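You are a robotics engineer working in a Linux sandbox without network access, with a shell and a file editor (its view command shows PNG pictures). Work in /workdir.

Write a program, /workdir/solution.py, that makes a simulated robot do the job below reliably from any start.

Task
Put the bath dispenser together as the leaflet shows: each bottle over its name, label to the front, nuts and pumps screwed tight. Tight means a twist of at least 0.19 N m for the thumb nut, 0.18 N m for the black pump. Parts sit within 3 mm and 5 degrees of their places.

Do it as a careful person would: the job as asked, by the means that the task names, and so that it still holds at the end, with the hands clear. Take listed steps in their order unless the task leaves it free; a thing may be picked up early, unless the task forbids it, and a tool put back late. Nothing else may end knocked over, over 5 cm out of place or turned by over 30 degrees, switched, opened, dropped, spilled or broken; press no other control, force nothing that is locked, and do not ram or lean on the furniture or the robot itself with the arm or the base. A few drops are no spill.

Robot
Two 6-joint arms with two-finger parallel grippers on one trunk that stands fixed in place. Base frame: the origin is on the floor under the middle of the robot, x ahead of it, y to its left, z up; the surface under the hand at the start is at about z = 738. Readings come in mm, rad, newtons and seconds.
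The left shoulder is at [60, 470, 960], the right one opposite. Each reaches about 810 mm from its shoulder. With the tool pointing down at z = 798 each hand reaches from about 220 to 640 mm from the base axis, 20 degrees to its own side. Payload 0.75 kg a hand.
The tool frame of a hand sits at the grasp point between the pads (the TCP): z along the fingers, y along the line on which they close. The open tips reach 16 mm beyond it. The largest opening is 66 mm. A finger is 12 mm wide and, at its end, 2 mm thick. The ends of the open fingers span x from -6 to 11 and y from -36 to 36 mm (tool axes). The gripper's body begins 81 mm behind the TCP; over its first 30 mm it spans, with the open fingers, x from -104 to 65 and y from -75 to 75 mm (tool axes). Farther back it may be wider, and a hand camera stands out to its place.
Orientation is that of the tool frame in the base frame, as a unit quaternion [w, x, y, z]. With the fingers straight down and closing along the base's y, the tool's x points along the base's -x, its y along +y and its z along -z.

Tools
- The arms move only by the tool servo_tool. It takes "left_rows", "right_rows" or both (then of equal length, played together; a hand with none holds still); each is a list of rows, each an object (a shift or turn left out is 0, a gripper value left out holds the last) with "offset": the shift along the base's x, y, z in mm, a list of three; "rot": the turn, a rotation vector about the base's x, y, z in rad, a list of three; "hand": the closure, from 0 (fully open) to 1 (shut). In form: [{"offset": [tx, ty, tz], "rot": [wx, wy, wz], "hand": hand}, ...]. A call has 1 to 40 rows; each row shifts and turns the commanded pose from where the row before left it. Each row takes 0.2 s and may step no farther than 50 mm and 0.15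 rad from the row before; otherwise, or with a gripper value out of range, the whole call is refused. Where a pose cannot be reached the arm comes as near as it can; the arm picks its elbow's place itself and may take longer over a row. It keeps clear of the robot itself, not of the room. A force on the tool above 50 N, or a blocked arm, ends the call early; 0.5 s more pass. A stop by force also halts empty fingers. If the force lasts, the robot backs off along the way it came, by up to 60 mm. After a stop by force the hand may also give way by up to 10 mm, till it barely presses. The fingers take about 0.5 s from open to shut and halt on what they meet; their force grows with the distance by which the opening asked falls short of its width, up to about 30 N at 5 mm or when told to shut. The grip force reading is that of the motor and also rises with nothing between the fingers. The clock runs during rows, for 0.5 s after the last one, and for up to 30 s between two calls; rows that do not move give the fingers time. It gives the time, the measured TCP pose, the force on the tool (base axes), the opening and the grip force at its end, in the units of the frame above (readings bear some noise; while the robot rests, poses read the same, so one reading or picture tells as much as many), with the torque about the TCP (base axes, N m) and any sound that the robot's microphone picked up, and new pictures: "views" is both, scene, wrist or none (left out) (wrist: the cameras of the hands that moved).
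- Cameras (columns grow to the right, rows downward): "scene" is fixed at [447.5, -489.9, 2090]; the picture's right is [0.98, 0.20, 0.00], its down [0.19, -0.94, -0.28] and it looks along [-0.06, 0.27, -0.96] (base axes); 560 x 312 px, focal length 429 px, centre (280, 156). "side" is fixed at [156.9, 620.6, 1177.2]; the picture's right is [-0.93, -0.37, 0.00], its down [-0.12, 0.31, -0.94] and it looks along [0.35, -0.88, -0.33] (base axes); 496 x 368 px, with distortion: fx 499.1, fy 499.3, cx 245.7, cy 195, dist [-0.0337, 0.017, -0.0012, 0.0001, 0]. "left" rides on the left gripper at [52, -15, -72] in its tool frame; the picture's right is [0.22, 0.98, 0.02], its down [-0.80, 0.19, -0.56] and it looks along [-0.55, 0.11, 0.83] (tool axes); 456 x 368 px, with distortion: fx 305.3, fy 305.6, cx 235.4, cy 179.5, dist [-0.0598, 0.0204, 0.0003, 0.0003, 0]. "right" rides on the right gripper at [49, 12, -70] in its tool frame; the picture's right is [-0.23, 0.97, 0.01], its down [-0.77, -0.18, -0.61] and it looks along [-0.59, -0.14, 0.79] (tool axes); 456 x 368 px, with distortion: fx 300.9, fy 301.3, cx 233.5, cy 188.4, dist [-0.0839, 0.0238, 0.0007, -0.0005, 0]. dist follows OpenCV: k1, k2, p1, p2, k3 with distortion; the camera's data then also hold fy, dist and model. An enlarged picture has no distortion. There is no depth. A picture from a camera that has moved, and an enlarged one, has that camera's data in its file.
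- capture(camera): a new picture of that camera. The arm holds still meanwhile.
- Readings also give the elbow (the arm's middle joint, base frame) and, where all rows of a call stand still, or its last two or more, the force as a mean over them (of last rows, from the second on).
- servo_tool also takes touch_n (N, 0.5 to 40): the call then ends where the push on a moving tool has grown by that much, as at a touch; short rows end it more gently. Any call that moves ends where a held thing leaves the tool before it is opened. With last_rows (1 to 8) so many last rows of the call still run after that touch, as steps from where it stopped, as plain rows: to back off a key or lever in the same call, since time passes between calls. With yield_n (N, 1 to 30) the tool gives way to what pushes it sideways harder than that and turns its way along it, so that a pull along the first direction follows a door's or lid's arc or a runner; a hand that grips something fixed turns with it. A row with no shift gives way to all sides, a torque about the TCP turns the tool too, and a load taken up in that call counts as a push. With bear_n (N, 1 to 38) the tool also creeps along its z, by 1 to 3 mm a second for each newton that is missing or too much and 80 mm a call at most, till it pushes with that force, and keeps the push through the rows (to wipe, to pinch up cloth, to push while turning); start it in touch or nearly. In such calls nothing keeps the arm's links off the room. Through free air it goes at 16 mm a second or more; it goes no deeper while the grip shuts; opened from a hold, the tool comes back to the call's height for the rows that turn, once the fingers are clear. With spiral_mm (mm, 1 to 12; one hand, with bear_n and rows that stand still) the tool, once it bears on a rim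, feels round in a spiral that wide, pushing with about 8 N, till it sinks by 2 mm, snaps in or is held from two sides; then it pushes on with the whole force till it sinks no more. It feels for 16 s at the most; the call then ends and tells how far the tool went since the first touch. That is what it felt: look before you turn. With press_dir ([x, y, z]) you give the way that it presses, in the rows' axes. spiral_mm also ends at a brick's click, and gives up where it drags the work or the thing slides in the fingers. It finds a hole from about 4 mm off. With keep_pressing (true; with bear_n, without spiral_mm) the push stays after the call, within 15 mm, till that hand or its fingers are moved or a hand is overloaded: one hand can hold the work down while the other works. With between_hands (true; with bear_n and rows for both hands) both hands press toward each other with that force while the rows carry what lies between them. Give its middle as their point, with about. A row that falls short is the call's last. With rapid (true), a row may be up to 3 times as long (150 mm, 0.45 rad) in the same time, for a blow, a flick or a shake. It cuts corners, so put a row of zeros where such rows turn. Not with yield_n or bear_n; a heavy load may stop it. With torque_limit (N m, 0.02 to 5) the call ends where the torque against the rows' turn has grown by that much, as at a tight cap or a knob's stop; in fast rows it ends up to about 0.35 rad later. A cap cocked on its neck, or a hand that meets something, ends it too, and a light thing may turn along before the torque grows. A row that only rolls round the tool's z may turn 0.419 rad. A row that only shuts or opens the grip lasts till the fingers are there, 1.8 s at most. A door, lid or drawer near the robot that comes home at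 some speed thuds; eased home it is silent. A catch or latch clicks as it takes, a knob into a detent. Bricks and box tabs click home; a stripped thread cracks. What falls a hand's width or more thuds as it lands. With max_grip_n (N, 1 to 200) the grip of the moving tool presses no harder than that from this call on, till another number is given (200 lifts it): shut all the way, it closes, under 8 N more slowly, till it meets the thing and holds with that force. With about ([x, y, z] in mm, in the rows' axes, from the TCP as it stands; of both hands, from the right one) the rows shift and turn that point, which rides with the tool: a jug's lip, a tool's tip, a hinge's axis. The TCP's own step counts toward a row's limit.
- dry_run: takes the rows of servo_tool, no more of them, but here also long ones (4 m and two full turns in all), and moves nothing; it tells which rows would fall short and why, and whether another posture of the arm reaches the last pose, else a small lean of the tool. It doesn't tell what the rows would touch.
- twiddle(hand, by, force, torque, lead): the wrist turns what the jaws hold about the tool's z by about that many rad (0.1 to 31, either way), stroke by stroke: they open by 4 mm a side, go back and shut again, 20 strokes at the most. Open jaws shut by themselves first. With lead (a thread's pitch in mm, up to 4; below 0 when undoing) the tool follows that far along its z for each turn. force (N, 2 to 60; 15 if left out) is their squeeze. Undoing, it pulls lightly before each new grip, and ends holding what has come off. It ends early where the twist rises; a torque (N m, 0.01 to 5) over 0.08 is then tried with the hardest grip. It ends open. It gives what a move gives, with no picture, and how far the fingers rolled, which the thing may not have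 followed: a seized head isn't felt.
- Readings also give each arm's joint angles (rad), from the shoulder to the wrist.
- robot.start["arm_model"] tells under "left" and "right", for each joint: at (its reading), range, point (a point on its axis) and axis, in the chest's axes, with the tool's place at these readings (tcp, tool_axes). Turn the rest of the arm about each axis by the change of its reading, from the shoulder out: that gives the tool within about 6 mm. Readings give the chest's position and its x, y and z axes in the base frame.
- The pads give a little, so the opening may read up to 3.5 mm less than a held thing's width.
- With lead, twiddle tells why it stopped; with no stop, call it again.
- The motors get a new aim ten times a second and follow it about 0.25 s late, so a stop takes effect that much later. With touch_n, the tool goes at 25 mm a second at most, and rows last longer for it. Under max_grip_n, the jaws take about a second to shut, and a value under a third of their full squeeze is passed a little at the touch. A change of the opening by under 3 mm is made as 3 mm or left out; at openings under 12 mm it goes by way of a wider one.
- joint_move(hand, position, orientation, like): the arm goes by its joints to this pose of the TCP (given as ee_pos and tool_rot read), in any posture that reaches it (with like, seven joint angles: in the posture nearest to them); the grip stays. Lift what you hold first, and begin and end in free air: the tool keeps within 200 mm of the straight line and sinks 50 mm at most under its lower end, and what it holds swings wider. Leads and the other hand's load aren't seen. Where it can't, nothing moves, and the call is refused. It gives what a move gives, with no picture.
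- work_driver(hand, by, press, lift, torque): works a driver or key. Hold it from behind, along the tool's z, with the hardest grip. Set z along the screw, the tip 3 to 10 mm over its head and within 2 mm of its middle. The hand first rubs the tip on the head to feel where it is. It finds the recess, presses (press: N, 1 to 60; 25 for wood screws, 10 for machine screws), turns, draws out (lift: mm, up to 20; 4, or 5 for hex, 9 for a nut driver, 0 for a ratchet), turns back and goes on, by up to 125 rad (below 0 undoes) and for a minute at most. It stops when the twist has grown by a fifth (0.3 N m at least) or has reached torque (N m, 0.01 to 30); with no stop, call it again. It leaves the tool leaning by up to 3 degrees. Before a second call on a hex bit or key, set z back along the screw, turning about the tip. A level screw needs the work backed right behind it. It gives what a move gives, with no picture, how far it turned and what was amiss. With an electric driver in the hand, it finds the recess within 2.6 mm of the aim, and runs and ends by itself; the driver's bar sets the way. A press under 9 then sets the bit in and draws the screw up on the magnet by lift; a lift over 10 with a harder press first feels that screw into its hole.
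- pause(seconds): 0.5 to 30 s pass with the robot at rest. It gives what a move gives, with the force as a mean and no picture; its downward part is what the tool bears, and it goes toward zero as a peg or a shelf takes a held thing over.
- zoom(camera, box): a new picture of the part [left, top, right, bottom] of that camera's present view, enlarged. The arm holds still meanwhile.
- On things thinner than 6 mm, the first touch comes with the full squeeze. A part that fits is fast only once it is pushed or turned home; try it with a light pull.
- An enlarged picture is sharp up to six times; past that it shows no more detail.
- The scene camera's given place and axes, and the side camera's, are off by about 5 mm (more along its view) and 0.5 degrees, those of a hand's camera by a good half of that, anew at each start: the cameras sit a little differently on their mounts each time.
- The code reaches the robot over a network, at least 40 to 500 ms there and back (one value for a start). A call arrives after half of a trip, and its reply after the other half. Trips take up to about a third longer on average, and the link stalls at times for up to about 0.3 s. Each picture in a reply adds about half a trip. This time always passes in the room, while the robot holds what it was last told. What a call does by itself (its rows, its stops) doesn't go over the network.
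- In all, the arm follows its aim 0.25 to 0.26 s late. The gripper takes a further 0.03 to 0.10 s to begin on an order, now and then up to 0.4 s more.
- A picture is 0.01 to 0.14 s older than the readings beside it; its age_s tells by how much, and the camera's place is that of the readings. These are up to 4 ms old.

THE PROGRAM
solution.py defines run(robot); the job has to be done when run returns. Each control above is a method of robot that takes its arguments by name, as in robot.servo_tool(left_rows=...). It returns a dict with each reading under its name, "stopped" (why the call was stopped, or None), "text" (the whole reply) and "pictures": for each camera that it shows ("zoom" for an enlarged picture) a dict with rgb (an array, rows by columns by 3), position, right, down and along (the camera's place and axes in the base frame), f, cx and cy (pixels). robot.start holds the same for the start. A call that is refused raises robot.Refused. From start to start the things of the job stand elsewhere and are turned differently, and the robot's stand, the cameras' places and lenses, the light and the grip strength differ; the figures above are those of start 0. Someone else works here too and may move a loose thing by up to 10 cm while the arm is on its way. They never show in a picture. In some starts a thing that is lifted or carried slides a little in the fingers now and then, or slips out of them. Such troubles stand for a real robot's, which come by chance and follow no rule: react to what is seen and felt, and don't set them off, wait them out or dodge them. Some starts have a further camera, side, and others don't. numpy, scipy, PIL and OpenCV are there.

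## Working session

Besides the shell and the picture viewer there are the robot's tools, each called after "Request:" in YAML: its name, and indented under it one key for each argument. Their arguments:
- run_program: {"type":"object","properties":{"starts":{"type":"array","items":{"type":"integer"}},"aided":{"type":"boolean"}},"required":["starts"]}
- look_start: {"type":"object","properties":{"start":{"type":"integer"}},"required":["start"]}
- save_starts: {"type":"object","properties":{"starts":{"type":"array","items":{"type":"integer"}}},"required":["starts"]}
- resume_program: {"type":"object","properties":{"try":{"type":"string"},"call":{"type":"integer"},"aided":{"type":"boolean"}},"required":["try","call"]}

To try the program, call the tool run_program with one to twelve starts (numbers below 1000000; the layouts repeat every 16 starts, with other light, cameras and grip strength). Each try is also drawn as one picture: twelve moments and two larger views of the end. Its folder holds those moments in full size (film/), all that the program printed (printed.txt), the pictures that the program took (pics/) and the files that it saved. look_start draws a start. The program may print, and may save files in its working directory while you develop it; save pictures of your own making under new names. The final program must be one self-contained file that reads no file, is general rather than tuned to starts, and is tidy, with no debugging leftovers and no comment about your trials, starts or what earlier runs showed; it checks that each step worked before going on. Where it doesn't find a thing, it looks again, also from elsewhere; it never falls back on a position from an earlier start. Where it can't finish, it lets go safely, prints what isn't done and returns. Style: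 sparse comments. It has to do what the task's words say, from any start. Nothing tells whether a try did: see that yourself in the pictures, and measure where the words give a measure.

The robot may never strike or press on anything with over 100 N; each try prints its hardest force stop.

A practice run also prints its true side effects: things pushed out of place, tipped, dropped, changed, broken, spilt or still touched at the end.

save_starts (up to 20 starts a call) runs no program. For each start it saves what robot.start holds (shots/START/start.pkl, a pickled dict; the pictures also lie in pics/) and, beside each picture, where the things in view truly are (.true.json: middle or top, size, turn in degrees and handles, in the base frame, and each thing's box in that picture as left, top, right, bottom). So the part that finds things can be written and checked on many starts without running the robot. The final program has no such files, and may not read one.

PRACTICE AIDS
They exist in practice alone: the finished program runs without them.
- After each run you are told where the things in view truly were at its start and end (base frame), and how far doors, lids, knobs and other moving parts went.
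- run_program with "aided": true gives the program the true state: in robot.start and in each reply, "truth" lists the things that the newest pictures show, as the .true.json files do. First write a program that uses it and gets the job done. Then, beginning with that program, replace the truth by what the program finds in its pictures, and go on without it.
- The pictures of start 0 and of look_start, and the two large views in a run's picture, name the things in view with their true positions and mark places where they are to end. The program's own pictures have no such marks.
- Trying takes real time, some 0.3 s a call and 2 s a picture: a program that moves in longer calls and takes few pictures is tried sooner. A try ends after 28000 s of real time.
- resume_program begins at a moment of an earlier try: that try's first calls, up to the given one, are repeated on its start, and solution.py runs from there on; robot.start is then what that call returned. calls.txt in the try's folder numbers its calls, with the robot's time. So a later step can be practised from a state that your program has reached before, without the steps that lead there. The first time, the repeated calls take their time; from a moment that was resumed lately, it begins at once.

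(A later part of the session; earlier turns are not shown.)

Request:
run_program:
  starts: [0]
  aided: true

```text
start 0: the program ran to its end; ended at 4 s after 7 calls; force stops 0; side effects: none; picture: runs/002_start0/film.png
truly, at the start (base frame, mm): shampoo bottle middle [562.0, 59.0, 803.0], turned -111.0 degrees; conditioner bottle middle [339.0, -11.0, 803.0], turned -92.0 degrees; body wash bottle middle [427.0, 109.0, 803.0], turned -106.0 degrees; locking plate middle [595.0, -132.0, 752.0], turned -105.0 degrees; thumb nut middle [319.0, -216.0, 746.0], turned -80.0 degrees; thumb nut middle [576.0, -348.0, 746.0], turned -93.0 degrees; black pump middle [368.0, -433.0, 818.0], turned 4.0 degrees; black pump middle [441.0, -428.0, 818.0], turned 4.0 degrees; black pump middle [514.0, -423.0, 818.0], turned 4.0 degrees; pump block middle [441.0, -420.0, 789.0], turned -86.0 degrees; slate dispenser stand middle [468.0, -154.0, 805.0], turned -96.0 degrees; plate rest middle [590.0, -133.0, 744.0], turned -92.0 degrees
truly, at the end (base frame, mm): shampoo bottle middle [562.0, 59.0, 803.0], turned -111.0 degrees; conditioner bottle middle [339.0, -11.0, 803.0], turned -92.0 degrees; body wash bottle middle [427.0, 109.0, 803.0], turned -106.0 degrees; locking plate middle [595.0, -132.0, 752.0], turned -105.0 degrees; thumb nut middle [319.0, -216.0, 746.0], turned -80.0 degrees; thumb nut middle [576.0, -348.0, 746.0], turned -93.0 degrees; black pump middle [368.0, -433.0, 818.0], turned 4.0 degrees; black pump middle [441.0, -428.0, 818.0], turned 4.0 degrees; black pump middle [514.0, -423.0, 818.0], turned 4.0 degrees; slate dispenser stand middle [468.0, -154.0, 805.0], turned -96.0 degrees; pump block middle [441.0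, -420.0, 789.0], turned -86.0 degrees; plate rest middle [590.0, -133.0, 744.0], turned -92.0 degrees
12, 0.0, 1.962, -1.059, 0.988, 1.534]
right_elbow: [72.9, -448.1, 1265.0]
right joints allow a turn about the tool's z of: [1.396, -4.538]
chest position: [0.1, 0.1, 960.0]
chest axes: [[1.0, 0.0, 0.0], [0.0, 1.0, 0.0], [0.0, 0.0, 1.0]] 4.530505180358887
dict_keys(['stopped', 'text', 't', 'left_ee_pos', 'left_tool_rot', 'left_contact_force', 'left_mean force', 'left_ft_torque', 'left_grip_width', 'left_grasp_force', 'left_joint angles', 'left_elbow', 'right_ee_pos', 'right_tool_rot', 'right_contact_force', 'right_mean force', 'right_ft_torque', 'right_grip_width', 'right_grasp_force', 'right_joint angles', 'right_elbow', "right joints allow a turn about the tool's z of", 'chest position', 'chest axes', 'truth', 'pictures'])
[{'name': 'shampoo bottle', 'centre': [562.0, 59.0, 803.0], 'size': [49.0, 49.0, 131.0], 'yaw': -111.0, 'tilt': 0, 'foot_top_z': [738.0, 868.0]}, {'name': 'conditioner bottle', 'centre': [339.0, -11.0, 803.0], 'size': [49.0, 49.0, 131.0], 'yaw': -92.0, 'tilt': 0, 'foot_top_z': [738.0, 868.0]}, {'name': 'body wash bottle', 'centre': [427.0, 109.0, 803.0], 'size': [49.0, 49.0, 131.0], 'yaw': -106.0, 'tilt': 0, 'foot_top_z': [738.0, 868.0]}, {'name': 'locking plate', 'centre': [595.0, -132.0, 752.0], 'size': [271.0, 43.0, 5.0], 'yaw': -105.0, 'tilt': 0, 'foot_top_z': [750.0, 755.0]}, {'name': 'thumb nut', 'centre': [319.0, -216.0, 746.0], 'size': [26.0, 26.0, 16.0], 'yaw': -80.0, 'tilt': 0, 'foot_top_z': [738.0, 753.0]}, {'name': 'thumb nut', 'centre': [576.0, -348.0, 746.0], 'size': [26.0, 26.0, 16.0], 'yaw': -93.0, 'tilt': 0, 'foot_top_z': [738.0, 753.0]}, {'name': 'black pump', 'centre': [368.0, -433.0, 818.0], 'size': [31.0, 47.0, 128.0], 'yaw': 4.0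, 'tilt': 0, 'foot_top_z': [754.0, 882.0]}, {'name': 'black pump', 'centre': [441.0, -428.0, 818.0], 'size': [31.0, 47.0, 128.0], 'yaw': 4.0, 'tilt': 0, 'foot_top_z': [754.0, 882.0]}, {'name': 'black pump', 'centre': [514.0, -423.0, 818.0], 'size': [31.0, 47.0, 128.0], 'yaw': 4.0, 'tilt': 0, 'foot_top_z': [754.0, 882.0]}, {'name': 'slate dispenser stand', 'centre': [468.0, -154.0, 805.0], 'size': [275.0, 88.0, 133.0], 'yaw': -96.0, 'tilt': 0, 'foot_top_z': [738.0, 871.0]}, {'name': 'pump block', 'centre': [441.0, -420.0, 789.0], 'size': [69.0, 226.0, 103.0], 'yaw': -86.0, 'tilt': 0, 'foot_top_z': [738.0, 841.0]}, {'name': 'plate rest', 'centre': [590.0, -133.0, 744.0], 'size': [125.0, 61.0, 12.0], 'yaw': -92.0, 'tilt': 0, 'foot_top_z': [738.0, 750.0]}]
5.028203964233398
['Refused', 'start']
```

```bash
cd /workdir; ls -R runs/002_start0; cat runs/002_start0/calls.txt | cut -c1-300; head -c 3500 runs/002_start0/printed.txt
```

```text
runs/002_start0:
calls.txt
film
film.png
pics
printed.txt
solution.py

runs/002_start0/film:
00_0s.png
01_0s.png
02_0s.png
03_0s.png
04_0s.png
05_0s.png
06_4s.png
07_4s.png
08_4s.png
09_4s.png
10_4s.png
11_4s.png

runs/002_start0/pics:
000_left.json
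000_left.png
000_right.json
000_right.png
000_scene.json
000_scene.png
000_side.json
000_side.png
001_zoom.json
001_zoom.png
002_zoom.json
002_zoom.png
003_zoom.json
003_zoom.png
004_zoom.json
004_zoom.png
005_zoom.json
005_zoom.png
006_right.json
006_right.png
007_zoom.json
007_zoom.png
1 0.1 s zoom
2 0.2 s zoom
3 0.4 s zoom
4 0.6 s zoom
5 0.8 s zoom
6 3.9 s servo_tool
7 4.0 s zoom
dict_keys(['stopped', 'text', 't', 'left_ee_pos', 'left_tool_rot', 'left_contact_force', 'left_ft_torque', 'left_grip_width', 'left_grasp_force', 'left_joint angles', 'left_elbow', 'right_ee_pos', 'right_tool_rot', 'right_contact_force', 'right_ft_torque', 'right_grip_width', 'right_grasp_force', 'right_joint angles', 'right_elbow', 'chest position', 'chest axes', 'truth', 'pictures', 'arm_model'])
1.84 times; it has an f, cx and cy of its own 0.5058543682098389
{'position': array([ 447.5, -489.9, 2090. ]), 'right': array([0.9798, 0.2001, 0.    ]), 'down': array([ 0.1923, -0.9413, -0.2775]), 'along': array([-0.0555,  0.2719, -0.9607]), 'f': 786.6, 'cx': 46.1, 'cy': 112.0, 'age_s': 0.088, 'rgb': (312, 560, 3)}
3.12 times; it has an f, cx and cy of its own 0.9268059730529785
1.6979925632476807
2.176361083984375
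{'position': array([ 236.2,    4.5, 1120.2]), 'right': array([-0.2141,  0.9768, -0.002 ]), 'down': array([0.81  , 0.1786, 0.5586]), 'along': array([ 0.5459,  0.118 , -0.8294]), 'f': 430.2, 'cx': 199.6, 'cy': 200.1, 'age_s': 0.079, 'rgb': (373, 456, 3)}
2.6656696796417236
t: 3.9
left_ee_pos: [287.0, 20.8, 1048.2]
left_tool_rot: [-0.004, 0.003, 1.0, 0.006]
left_contact_force: [7.3, -13.2, 7.9]
left_mean force: [6.71, -12.87, 7.32]
left_ft_torque: [0.16, 0.18, -0.06]
left_grip_width: 66.0
left_grasp_force: 0.2
left_joint angles: [1.101, 0.581, 0.0, 0.754, 0.003, 1.822, 1.096]
left_elbow: [156.9, 279.1, 1177.9]
right_ee_pos: [384.0, -197.8, 1073.2]
right_tool_rot: [0.477, 0.0, 0.879, -0.001]
right_contact_force: [0.9, -0.2, 3.6]
right_mean force: [0.99, 0.05, 3.46]
right_ft_torque: [0.25, 0.14, 0.23]
right_grip_width: 66.0
right_grasp_force: 0.0
right_joint angles: [1.051, -0.112, 0.0, 1.962, -1.059, 0.988, 1.534]
right_elbow: [72.9, -448.1, 1265.0]
right joints allow a turn about the tool's z of: [1.396, -4.538]
chest position: [0.1, 0.1, 960.0]
chest axes: [[1.0, 0.0, 0.0], [0.0, 1.0, 0.0], [0.0, 0.0, 1.0]] 4.530505180358887
dict_keys(['stopped', 'text', 't', 'left_ee_pos', 'left_tool_rot', 'left_contact_force', 'left_mean force', 'left_ft_torque', 'left_grip_width', 'left_grasp_force', 'left_joint angles', 'left_elbow', 'right_ee_pos', 'right_tool_rot', 'right_contact_force', 'right_mean force', 'right_ft_torque', 'right_grip_width', 'right_grasp_force', 'right_joint angles', 'right_elbow', "right joints allow a turn about the tool's z of", 'chest position', 'chest axes', 'truth', 'pictures'])
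[{'name': 'shampoo bottle', 'centre': [562.0, 59.0, 803.0], 'size': [49.0, 49.0, 131.0], 'yaw': -111.0, 'tilt': 0, 'foot_top_z': [738.0, 868.0]}, {'name': 'conditioner bottle', 'centre': [339.0, -11.0, 803.0], 'size': [49.0, 49.0, 131.0], 'yaw': -92.0, 'tilt': 0, 'foot_top_z': [738.0, 868.0]}, {'name': 'body wash bottle', 'centre': [427.0, 109.0, 803.0], 'size': [49.0, 49.0, 131.0], 'yaw': -106.0, 'tilt': 0, 'foot_top_z': [738.0, 868.0]}, {'name': 'locking plate', 'centre': [595.0, -132.0, 752.0], 'size': [271.0, 43.0, 5.0], 'yaw': -105.0, 'tilt': 0, 'foot_top_z': [750.0, 755.0]}, {'name': 'thumb nut', 'centre': [319.0, -216.0, 746.0], 'size': [26.0, 26.0, 16.0], 'yaw': -80.0, 'tilt': 0, 'foot_top_z': [738.0, 753.0]}, {'name': 'thumb nut', 'centre': [576.0, -348.0, 746.0], 'size': [26.0, 26.0, 16.0], 'yaw': -93.0, 'tilt': 0, 'foot_top_z': [738.0, 753.0]}, {'name': 'black pump', 'centre': [368.0, -433.0, 818.0], 'size': [31.0, 47.0, 128.0], 'yaw': 4.0, 'tilt': 0, 'foot_top_z': [754.0, 882.0]}, {'name': 'black pump', 'centre': [441.0, -428.0, 81
```

```bash
cd /workdir; cat > tmp/mont.py <<'E'
import cv2,numpy as np,sys,os
def mont(files,out,cols=3,scale=1.0,label=True):
    ims=[cv2.imread(f) if isinstance(f,str) else f for f in files]
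    if scale!=1: ims=[cv2.resize(i,None,fx=scale,fy=scale,interpolation=cv2.INTER_CUBIC if scale>1 else cv2.INTER_AREA) for i in ims]
    H=max(i.shape[0] for i in ims);W=max(i.shape[1] for i in ims)
    rows=(len(ims)+cols-1)//cols
    o=np.zeros((rows*H,min(cols,len(ims))*W,3),np.uint8)
    for k,i in enumerate(ims):
        r,c=divmod(k,cols);o[r*H:r*H+i.shape[0],c*W:c*W+i.shape[1]]=i
        if label and isinstance(files[k],str): cv2.putText(o,os.path.basename(files[k])[:-4],(c*W+2,r*H+12),0,0.4,(0,255,255),1)
    cv2.imwrite(out,o)
if __name__=='__main__':
    mont(sys.argv[3:],'/workdir/tmp/m.png',int(sys.argv[1]),float(sys.argv[2]))
E
python3 tmp/mont.py 3 1 runs/002_start0/pics/00[1-57]_*.png
```

```text
(no output)
```

View /workdir/tmp/m.png

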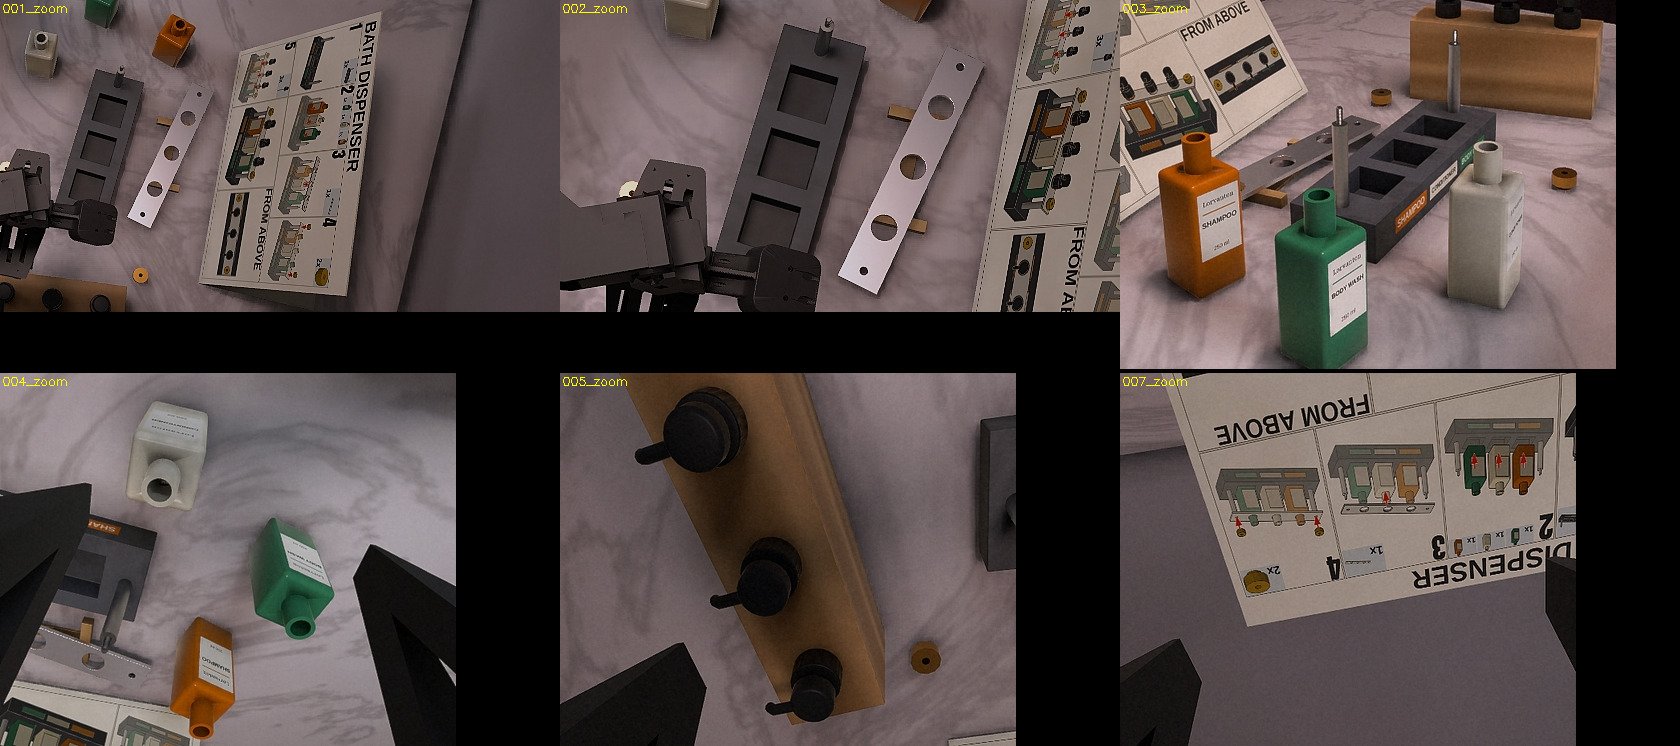

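```bash
cd /workdir; cat > solution.py <<'E'
import numpy as np, pickle, time
def proj(p,X):
    d=np.array(X,float)-p['position']; z=d@p['along']
    return p['cx']+p['f']*(d@p['right'])/z,p['cy']+p['f']*(d@p['down'])/z
def run(robot):
    def z(cam,p,X,k):
        u,v=proj(p,X); H,W=p['rgb'].shape[:2]
        b=[u-W/k/2,v-H/k/2,u+W/k/2,v+H/k/2]
        try:
            r=robot.zoom(camera=cam,box=b); q=r['pictures']['zoom']; print(b,r['text'],q['f'],q['cx'],q['cy'],q['rgb'].shape)
        except robot.Refused as e: print('refused',b,e)
    P=robot.start['pictures']
    z('side',P['side'],[441,-428,860],6)
    z('side',P['side'],[480,-34,850],6)
    z('side',P['side'],[319,-216,746],6)
    z('side',P['side'],[427,109,850],6)
    r=robot.servo_tool(right_rows=[{"offset":[5,15,-3],"rot":[0,-0.06,0]}]*10+[{}]*2,views="wrist")
    p=r['pictures']['right']
    for y in (0,-110,-220,-300):
        for x,zz in ((700,800),(790,900)):
            z('right',p,[x,y,zz],3.2)
E
```

```text
(no output)
```

Request:
run_program:
  starts: [0]

```text
start 0: the program ran to its end; ended at 5 s after 13 calls; force stops 0; side effects: none; picture: runs/003_start0/film.png
truly, at the start (base frame, mm): shampoo bottle middle [562.0, 59.0, 803.0], turned -111.0 degrees; conditioner bottle middle [339.0, -11.0, 803.0], turned -92.0 degrees; body wash bottle middle [427.0, 109.0, 803.0], turned -106.0 degrees; locking plate middle [595.0, -132.0, 752.0], turned -105.0 degrees; thumb nut middle [319.0, -216.0, 746.0], turned -80.0 degrees; thumb nut middle [576.0, -348.0, 746.0], turned -93.0 degrees; black pump middle [368.0, -433.0, 818.0], turned 4.0 degrees; black pump middle [441.0, -428.0, 818.0], turned 4.0 degrees; black pump middle [514.0, -423.0, 818.0], turned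 4.0 degrees; pump block middle [441.0, -420.0, 789.0], turned -86.0 degrees; slate dispenser stand middle [468.0, -154.0, 805.0], turned -96.0 degrees; plate rest middle [590.0, -133.0, 744.0], turned -92.0 degrees
truly, at the end (base frame, mm): shampoo bottle middle [562.0, 59.0, 803.0], turned -111.0 degrees; conditioner bottle middle [339.0, -11.0, 803.0], turned -92.0 degrees; body wash bottle middle [427.0, 109.0, 803.0], turned -106.0 degrees; locking plate middle [595.0, -132.0, 752.0], turned -105.0 degrees; thumb nut middle [319.0, -216.0, 746.0], turned -80.0 degrees; thumb nut middle [576.0, -348.0, 746.0], turned -93.0 degrees; black pump middle [368.0, -433.0, 818.0], turned 4.0 degrees; black pump middle [441.0, -428.0, 818.0], turned 4.0 degrees; black pump middle [514.0, -423.0, 818.0], turned 4.0 degrees; slate dispenser stand middle [468.0, -154.0, 805.0], turned -96.0 degrees; pump block middle [441.0, -420.0, 789.0], turned -86.0 degrees; plate rest middle [590.0, -133.0, 744.0], turned -92.0 degrees; leaflet middle [778.0, -132.0, 872.0], turned -92.0 degrees
[np.float64(260.5653484632301), np.float64(139.72712989034542), np.float64(343.23201512989675), np.float64(201.06046322367874)] 6.00 times; it has an f, cx and cy of its own 2993.3 -89.7 331.8 (369, 496, 3)
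[np.float64(169.00351949576995), np.float64(208.01753198233342), np.float64(251.67018616243664), np.float64(269.35086531566674)] 5.99 times; it has an f, cx and cy of its own 2990.2 460.1 -77.8 (369, 496, 3)
[np.float64(290.48778487262643), np.float64(234.97421576927442), np.float64(373.15445153929306), np.float64(296.30754910260777)] 5.96 times; it has an f, cx and cy of its own 2974.9 -267.2 -238.2 (369, 496, 3)
[np.float64(158.10417915669436), np.float64(256.1240637181102), np.float64(240.77084582336104), np.float64(317.4573970514436)] 5.96 times; it has an f, cx and cy of its own 2974.9 524.4 -364.3 (369, 496, 3)
refused [np.float64(330.2168991236042), np.float64(-11.751088586983542), np.float64(472.7168991236042), np.float64(103.24891141301646)] -11.751088586983542 is not a number from 0 to 368
refused [np.float64(330.77830911585966), np.float64(88.21058748097337), np.float64(473.27830911585966), np.float64(203.21058748097337)] 473.27830911585966 is not a number from 0 to 456
[np.float64(243.34976282357565), np.float64(8.325795645166295), np.float64(385.84976282357565), np.float64(123.3257956451663)] 3.01 times; it has an f, cx and cy of its own 906.7 -27.9 569.3 (373, 456, 3)
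[np.float64(253.69567865526972), np.float64(102.52478742686228), np.float64(396.1956786552697), np.float64(217.52478742686228)] 3.09 times; it has an f, cx and cy of its own 929.4 -62.6 277.0 (373, 456, 3)
[np.float64(163.07327918747296), np.float64(26.879436724797102), np.float64(305.57327918747296), np.float64(141.8794367247971)] 3.11 times; it has an f, cx and cy of its own 935.5 224.9 516.7 (373, 456, 3)
[np.float64(181.8235942247505), np.float64(115.87139198509996), np.float64(324.32359422475054), np.float64(230.87139198509996)] 3.17 times; it has an f, cx and cy of its own 952.7 164.7 234.6 (373, 456, 3)
[np.float64(108.41318384942892), np.float64(39.51257340873106), np.float64(250.91318384942892), np.float64(154.51257340873104)] 3.10 times; it has an f, cx and cy of its own 932.7 400.6 477.3 (373, 456, 3)
[np.float64(132.53129124619815), np.float64(125.02494417204923), np.float64(275.0312912461982), np.float64(240.02494417204923)] 3.17 times; it has an f, cx and cy of its own 952.7 323.7 205.3 (373, 456, 3)
```

```bash
cd /workdir; python3 - <<'E'
import sys,glob,cv2
sys.path.insert(0,'tmp')
from mont import mont
f=sorted(glob.glob('runs/003_start0/pics/*zoom.png'))
ims=[cv2.convertScaleAbs(cv2.imread(x),alpha=1.4) for x in f]
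mont(ims[:4],'tmp/m.png',2,1.2)
mont([i[::-1,::-1] for i in ims[4:]][1::2]+[i[::-1,::-1] for i in ims[4:]][0::2],'tmp/m2.png',3,1.1)
E
```

```text
(no output)
```

View /workdir/tmp/m.png

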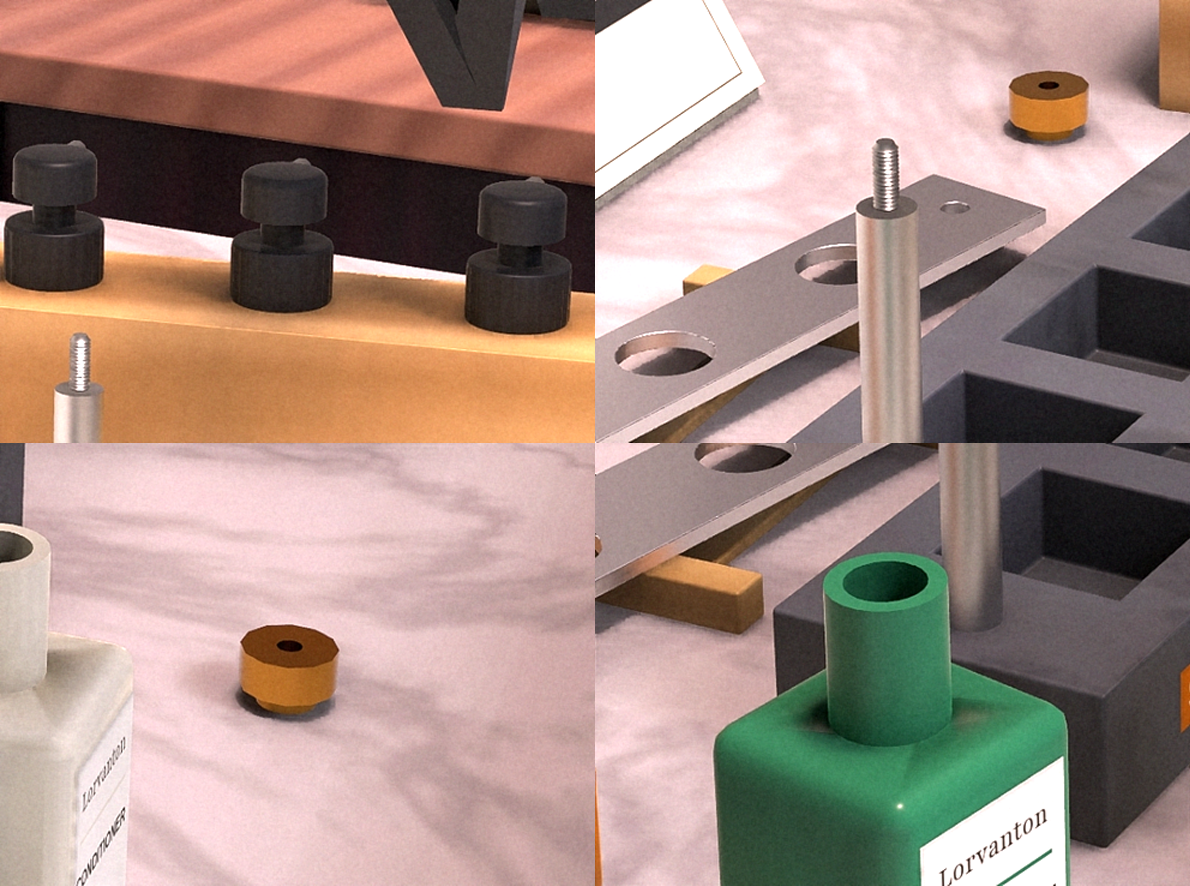

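View /workdir/tmp/m2.png

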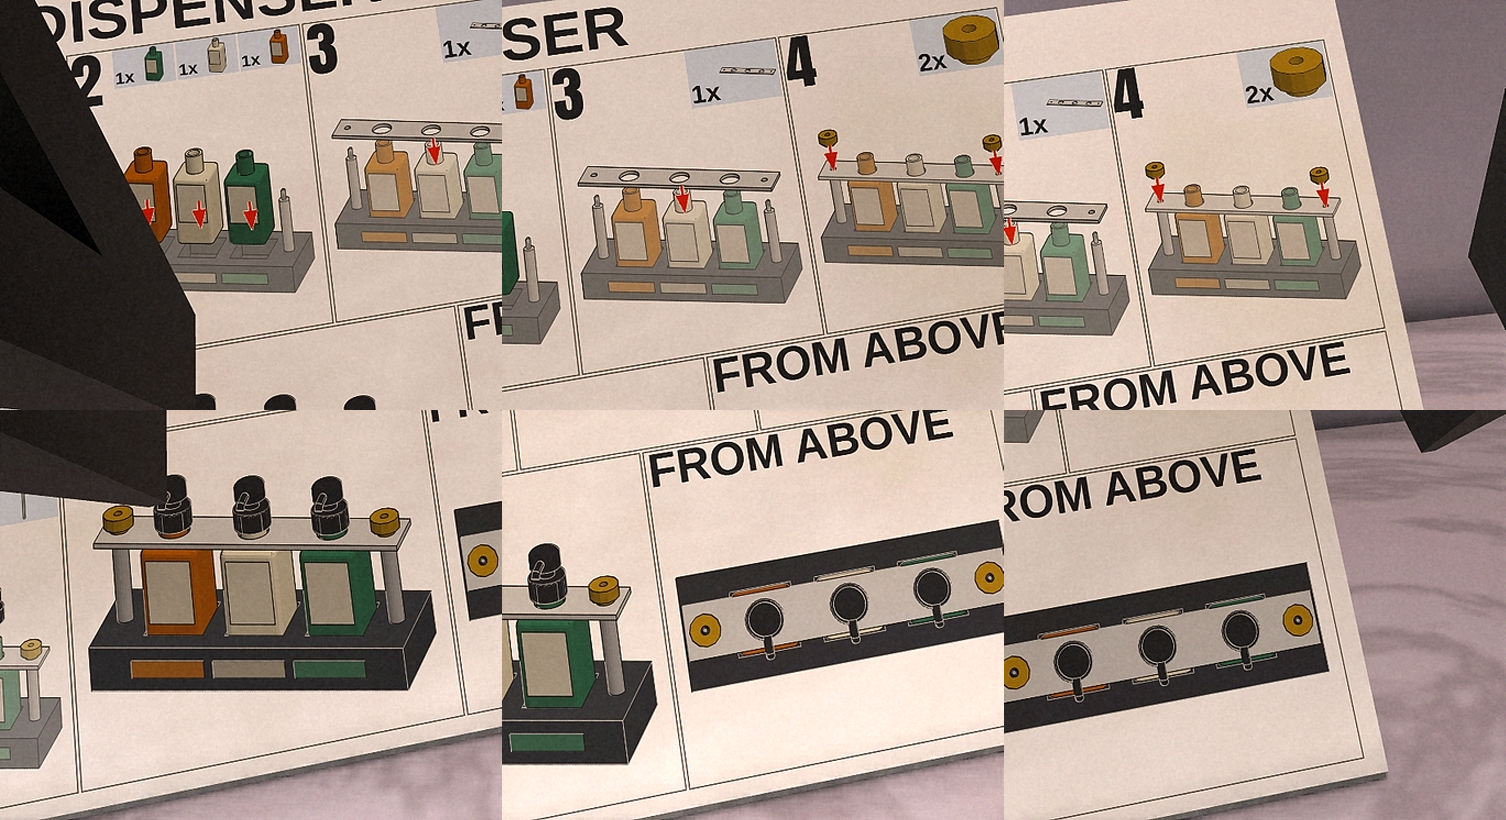

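Request:
save_starts:
  starts: [16,17,18,19,20,21,22,23,24,25,26,27,28,29,30,31]

```text
shots/16: start.pkl, pics/000_scene.true.json, pics/000_right.true.json, pics/000_left.true.json, pics/000_side.true.json
shots/17: start.pkl, pics/000_scene.true.json, pics/000_right.true.json, pics/000_left.true.json, pics/000_side.true.json
shots/18: start.pkl, pics/000_scene.true.json, pics/000_right.true.json, pics/000_left.true.json, pics/000_side.true.json
shots/19: start.pkl, pics/000_scene.true.json, pics/000_right.true.json, pics/000_left.true.json, pics/000_side.true.json
shots/20: start.pkl, pics/000_scene.true.json, pics/000_right.true.json, pics/000_left.true.json, pics/000_side.true.json
shots/21: start.pkl, pics/000_scene.true.json, pics/000_right.true.json, pics/000_left.true.json, pics/000_side.true.json
shots/22: start.pkl, pics/000_scene.true.json, pics/000_right.true.json, pics/000_left.true.json, pics/000_side.true.json
shots/23: start.pkl, pics/000_scene.true.json, pics/000_right.true.json, pics/000_left.true.json, pics/000_side.true.json
shots/24: start.pkl, pics/000_scene.true.json, pics/000_right.true.json, pics/000_left.true.json, pics/000_side.true.json
shots/25: start.pkl, pics/000_scene.true.json, pics/000_right.true.json, pics/000_left.true.json, pics/000_side.true.json
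shots/26: start.pkl, pics/000_scene.true.json, pics/000_right.true.json, pics/000_left.true.json, pics/000_side.true.json
shots/27: start.pkl, pics/000_scene.true.json, pics/000_right.true.json, pics/000_left.true.json, pics/000_side.true.json
shots/28: start.pkl, pics/000_scene.true.json, pics/000_right.true.json, pics/000_left.true.json, pics/000_side.true.json
shots/29: start.pkl, pics/000_scene.true.json, pics/000_right.true.json, pics/000_left.true.json, pics/000_side.true.json
shots/30: start.pkl, pics/000_scene.true.json, pics/000_right.true.json, pics/000_left.true.json, pics/000_side.true.json
shots/31: start.pkl, pics/000_scene.true.json, pics/000_right.true.json, pics/000_left.true.json, pics/000_side.true.json
```

```bash
cd /workdir; cat > tmp/tr.py <<'E'
import json,pickle,sys,glob,numpy as np
def truth(i):
    th={}
    for f in glob.glob(f'/workdir/shots/{i}/pics/*.true.json'):
        for t in json.load(open(f))['things']:
            th[(t['name'],tuple(t['centre']))]=t
    return [th[k] for k in sorted(th)]
if __name__=='__main__':
  L=np.array([60,470]);R=np.array([60,-470])
  def d(p): return '%3d/%3d'%(np.linalg.norm(p[:2]-L),np.linalg.norm(p[:2]-R))
  for i in list(range(16))+[16,17,23]:
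    T=truth(i)
    s=[t for t in T if 'stand' in t['name']][0]; k=s['size'][0]/275; c=np.array(s['centre'][:2]); a=np.radians(s['yaw']); u=np.array([np.cos(a),np.sin(a)])
    print(i,'%.2f'%k,'stand',*[d(c+u*k*o) for o in(-120,-73,0,73,120)],'| plate',*[d(np.array(t['centre'])) for t in T if 'locking' in t['name']],'| bot',*[d(np.array(t['centre']))+':%d'%t['yaw'] for t in T if 'bottle' in t['name']],'| nut',*[d(np.array(t['centre']))[4:] for t in T if 'nut' in t['name']],'| pump',*[d(np.array(t['centre']))[-3:] for t in T if 'black' in t['name']])
E
python3 tmp/tr.py; ls shots/*/pics/000_side.png | wc -l
```

```text
0 1.00 stand 656/605 690/568 745/516 803/468 841/441 | plate 805/632 | bot 514/685:-106 556/537:-92 648/729:-111 | nut 362 530 | pump 310 383 456
1 1.04 stand 627/680 651/636 693/569 740/505 773/465 | plate 767/662 | bot 472/671:-179 523/887:-67 662/841:-92 | nut 343 470 | pump 388 465 541
2 1.01 stand 603/758 616/712 642/642 675/573 700/529 | plate 816/725 | bot 591/832:47 453/751:36 459/913:118 | nut 454 490 | pump 407 470 536
3 0.99 stand 618/690 640/648 679/584 724/523 755/485 | plate 755/682 | bot 546/835:120 487/935:-124 525/581:-113 | nut 416 403 | pump 344 416 489
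4 1.04 stand 577/706 615/672 677/625 741/583 784/560 | plate 718/732 | bot 552/607:82 554/879:-58 479/904:-68 | nut 520 629 | pump 398 475 550
5 0.97 stand 606/617 645/587 707/545 770/509 812/490 | plate 796/640 | bot 469/662:87 557/803:-102 669/761:-138 | nut 380 427 | pump 291 349 412
6 0.97 stand 521/707 561/680 625/643 690/611 733/594 | plate 785/715 | bot 486/918:25 643/933:100 417/824:-83 | nut 417 522 | pump 449 509 572
7 1.00 stand 612/750 636/711 677/652 723/595 755/561 | plate 708/813 | bot 444/724:-94 471/957:-54 523/914:-6 | nut 469 657 | pump 385 458 532
8 1.05 stand 723/592 729/542 746/466 771/389 790/340 | plate 871/515 | bot 562/664:-106 651/705:107 544/760:-65 | nut 284 300 | pump 221 297 373
9 1.09 stand 653/647 688/608 746/552 807/501 848/473 | plate 872/635 | bot 650/812:160 490/657:-97 544/812:-110 | nut 413 417 | pump 369 442 516
10 1.07 stand 556/701 594/663 655/608 720/558 763/530 | plate 701/755 | bot 399/730:-23 552/882:-51 497/758:-77 | nut 432 653 | pump 372 450 528
11 1.01 stand 619/723 645/684 689/624 738/568 771/534 | plate 793/692 | bot 445/960:54 593/871:-65 537/682:-117 | nut 414 494 | pump 322 375 434
12 0.95 stand 648/566 684/533 742/486 801/445 841/423 | plate 858/607 | bot 693/685:-34 589/625:33 462/847:-128 | nut 372 386 | pump 331 398 465
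13 1.04 stand 561/675 597/636 656/580 719/529 760/499 | plate 788/634 | bot 394/743:-51 545/763:-118 638/829:-108 | nut 440 467 | pump 388 454 523
14 0.96 stand 705/662 726/624 764/566 806/512 835/479 | plate 889/576 | bot 572/577:70 746/786:122 515/817:-55 | nut 437 424 | pump 320 386 453
15 0.94 stand 547/722 573/684 617/626 666/571 699/537 | plate 690/755 | bot 439/707:46 456/995:124 559/873:-65 | nut 488 484 | pump 571 637 703
16 1.00 stand 656/605 690/568 745/516 803/468 841/441 | plate 805/632 | bot 514/685:-106 556/537:-92 648/729:-111 | nut 362 530 | pump 310 383 456
17 1.04 stand 627/680 651/636 693/569 740/505 773/465 | plate 767/662 | bot 472/671:-179 523/887:-67 662/841:-92 | nut 343 470 | pump 388 465 541
23 1.00 stand 612/750 636/711 677/652 723/595 755/561 | plate 708/813 | bot 444/724:-94 471/957:-54 523/914:-6 | nut 469 657 | pump 385 458 532
32
```

```bash
mkdir -p /workdir/exp; cd /workdir; cat > exp/base.py <<'E'
import numpy as np, pickle, time, json
from scipy.spatial.transform import Rotation as Rot
def rv(v): return Rot.from_rotvec(v).as_matrix()
def lg(R): return Rot.from_matrix(R).as_rotvec()
def qm(q): return Rot.from_quat([q[1],q[2],q[3],q[0]]).as_matrix()
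DOWN=np.diag([-1.,1,-1])
SH={'left':np.array([60,470,960.]),'right':np.array([60,-470,960.])}
def ori(yaw,lean=0,ldir=0):
    return rv(np.array([np.sin(ldir),-np.cos(ldir),0])*lean)@rv([0,0,yaw])@DOWN
np.set_printoptions(precision=2,suppress=True,linewidth=200)
class Bot:
    def __init__(s,robot):
        s.r=robot; s.last=robot.start; s.n=0; s.log=[]
        s.cmd={h:s.pose(h) for h in SH}
    def pose(s,h): return np.array(s.last[h+'_ee_pos']),qm(s.last[h+'_tool_rot'])
    def call(s,name,tag='',**k):
        r=getattr(s.r,name)(**k); s.n+=1
        if 'left_ee_pos' in r: s.last=r
        s.log.append(dict(n=s.n,name=name,tag=tag,args=k,cmd=dict(s.cmd),r={a:b for a,b in r.items() if a!='pictures'},pics={a:{c:d for c,d in b.items() if c!='rgb'} for a,b in r.get('pictures',{}).items()}))
        if r.get('stopped'): print('STOP',s.n,r['stopped'])
        return r
    def rows(s,h,p,R,step=40,n=None):
        p0,R0=s.cmd[h]; d=np.array(p)-p0; w=lg(R@R0.T)
        n=n or int(max(1,np.ceil(np.linalg.norm(d)/step),np.ceil(np.linalg.norm(w)/0.14)))
        s.cmd[h]=(np.array(p,float),R)
        return [{'offset':(d/n).tolist(),'rot':(w/n).tolist()} for _ in range(n)]
    def go(s,h,p,R,step=40,hand=None,tag='',**k):
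        rows=s.rows(h,p,R,step)+[{},{}]
        if hand is not None: rows[0]['hand']=hand
        return s.call('servo_tool',tag,**{h+'_rows':rows},**k)
    def err(s,h):
        p,R=s.pose(h); return p-s.cmd[h][0],np.degrees(lg(R@s.cmd[h][1].T))
    def save(s): pickle.dump(s.log,open('log.pkl','wb'))
def proj(p,X):
    d=np.array(X,float)-p['position']; z=d@p['along']
    return p['cx']+p['f']*(d@p['right'])/z,p['cy']+p['f']*(d@p['down'])/z
def zoomat(b,cam,p,X,k,tag=''):
    u,v=proj(p,X); H,W=p['rgb'].shape[:2]
    u=np.clip(u,W/k/2,W-W/k/2);v=np.clip(v,H/k/2,H-H/k/2)
    return b.call('zoom',tag,camera=cam,box=[max(0,float(u-W/k/2)),max(0,float(v-H/k/2)),min(W,float(u+W/k/2)),min(H,float(v+H/k/2))])
E
cat exp/base.py > solution.py; cat >> solution.py <<'E'
def run(robot):
    b=Bot(robot); t0=time.time()
    try: main(b,robot)
    finally: b.save(); print('real',time.time()-t0)
def main(b,robot):
    PARK={'left':([150,800,1050],ori(1.3)),'right':([150,-800,1050],ori(-1.3))}
    VIA={'left':([400,470,1050],ori(0)),'right':([400,-470,1050],ori(0))}
    for h in SH:
        b.go(h,*VIA[h]); b.go(h,*PARK[h])
    sc=b.call('capture','scene',camera='scene')['pictures']['scene']
    for x in (380,600):
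        for y in (-400,-150,100,330):
            zoomat(b,'scene',sc,[x,y,740],3,'tile')
    rng=np.random.default_rng(1)
    for h in SH:
        sg=1 if h=='right' else -1
        b.go(h,*VIA[h])
        for i in range(30):
            a=sg*rng.uniform(0.2,1.0); r=rng.uniform(350,570); lean=rng.choice([0,rng.uniform(0,0.6)]); ld=a+rng.uniform(-1,1)
            p=SH[h]+[r*np.cos(a),r*np.sin(a),0]+200*np.sin(lean)*np.array([np.cos(ld),np.sin(ld),0]); p[2]=rng.uniform(950,980); p[0]=min(p[0],560)
            R=ori(ld*(lean>0)+rng.uniform(-1.5,1.5)*(lean==0),lean,ld)
            r=b.go(h,p,R,views='wrist',tag='cal')
            if i<6: print(h,p,*b.err(h),r[h+'_mean force'],r[h+'_ft_torque'])
        p=SH[h]+[380,sg*380,0]; R=ori(0)
        b.go(h,p,R)
        for ax in range(3):
            for s in (1,-1):
                b.go(h,p+np.eye(3)[ax]*s*25,R); r=b.go(h,p,R,views='wrist',tag='hyst'); print('from',ax,s,*b.err(h),r[h+'_mean force'],r[h+'_ft_torque'])
        for ax in range(3):
            for s in (1,-1):
                b.go(h,p,rv(np.eye(3)[ax]*s*0.14)@R); r=b.go(h,p,R,views='wrist',tag='hyst'); print('rfrom',ax,s,*b.err(h),r[h+'_mean force'],r[h+'_ft_torque'])
        if h=='right':
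          for ax in range(3):
            o=[]
            for k in list(range(1,11))+list(range(9,-11,-1))+list(range(-9,1)):
                b.go(h,p+np.eye(3)[ax]*k*1.0,R,tag='small'); o.append(round(float(b.pose(h)[0][ax]-p[ax]),1))
            print(o)
        b.go(h,*VIA[h]); b.go(h,*PARK[h])
E
```

```text
(no output)
```

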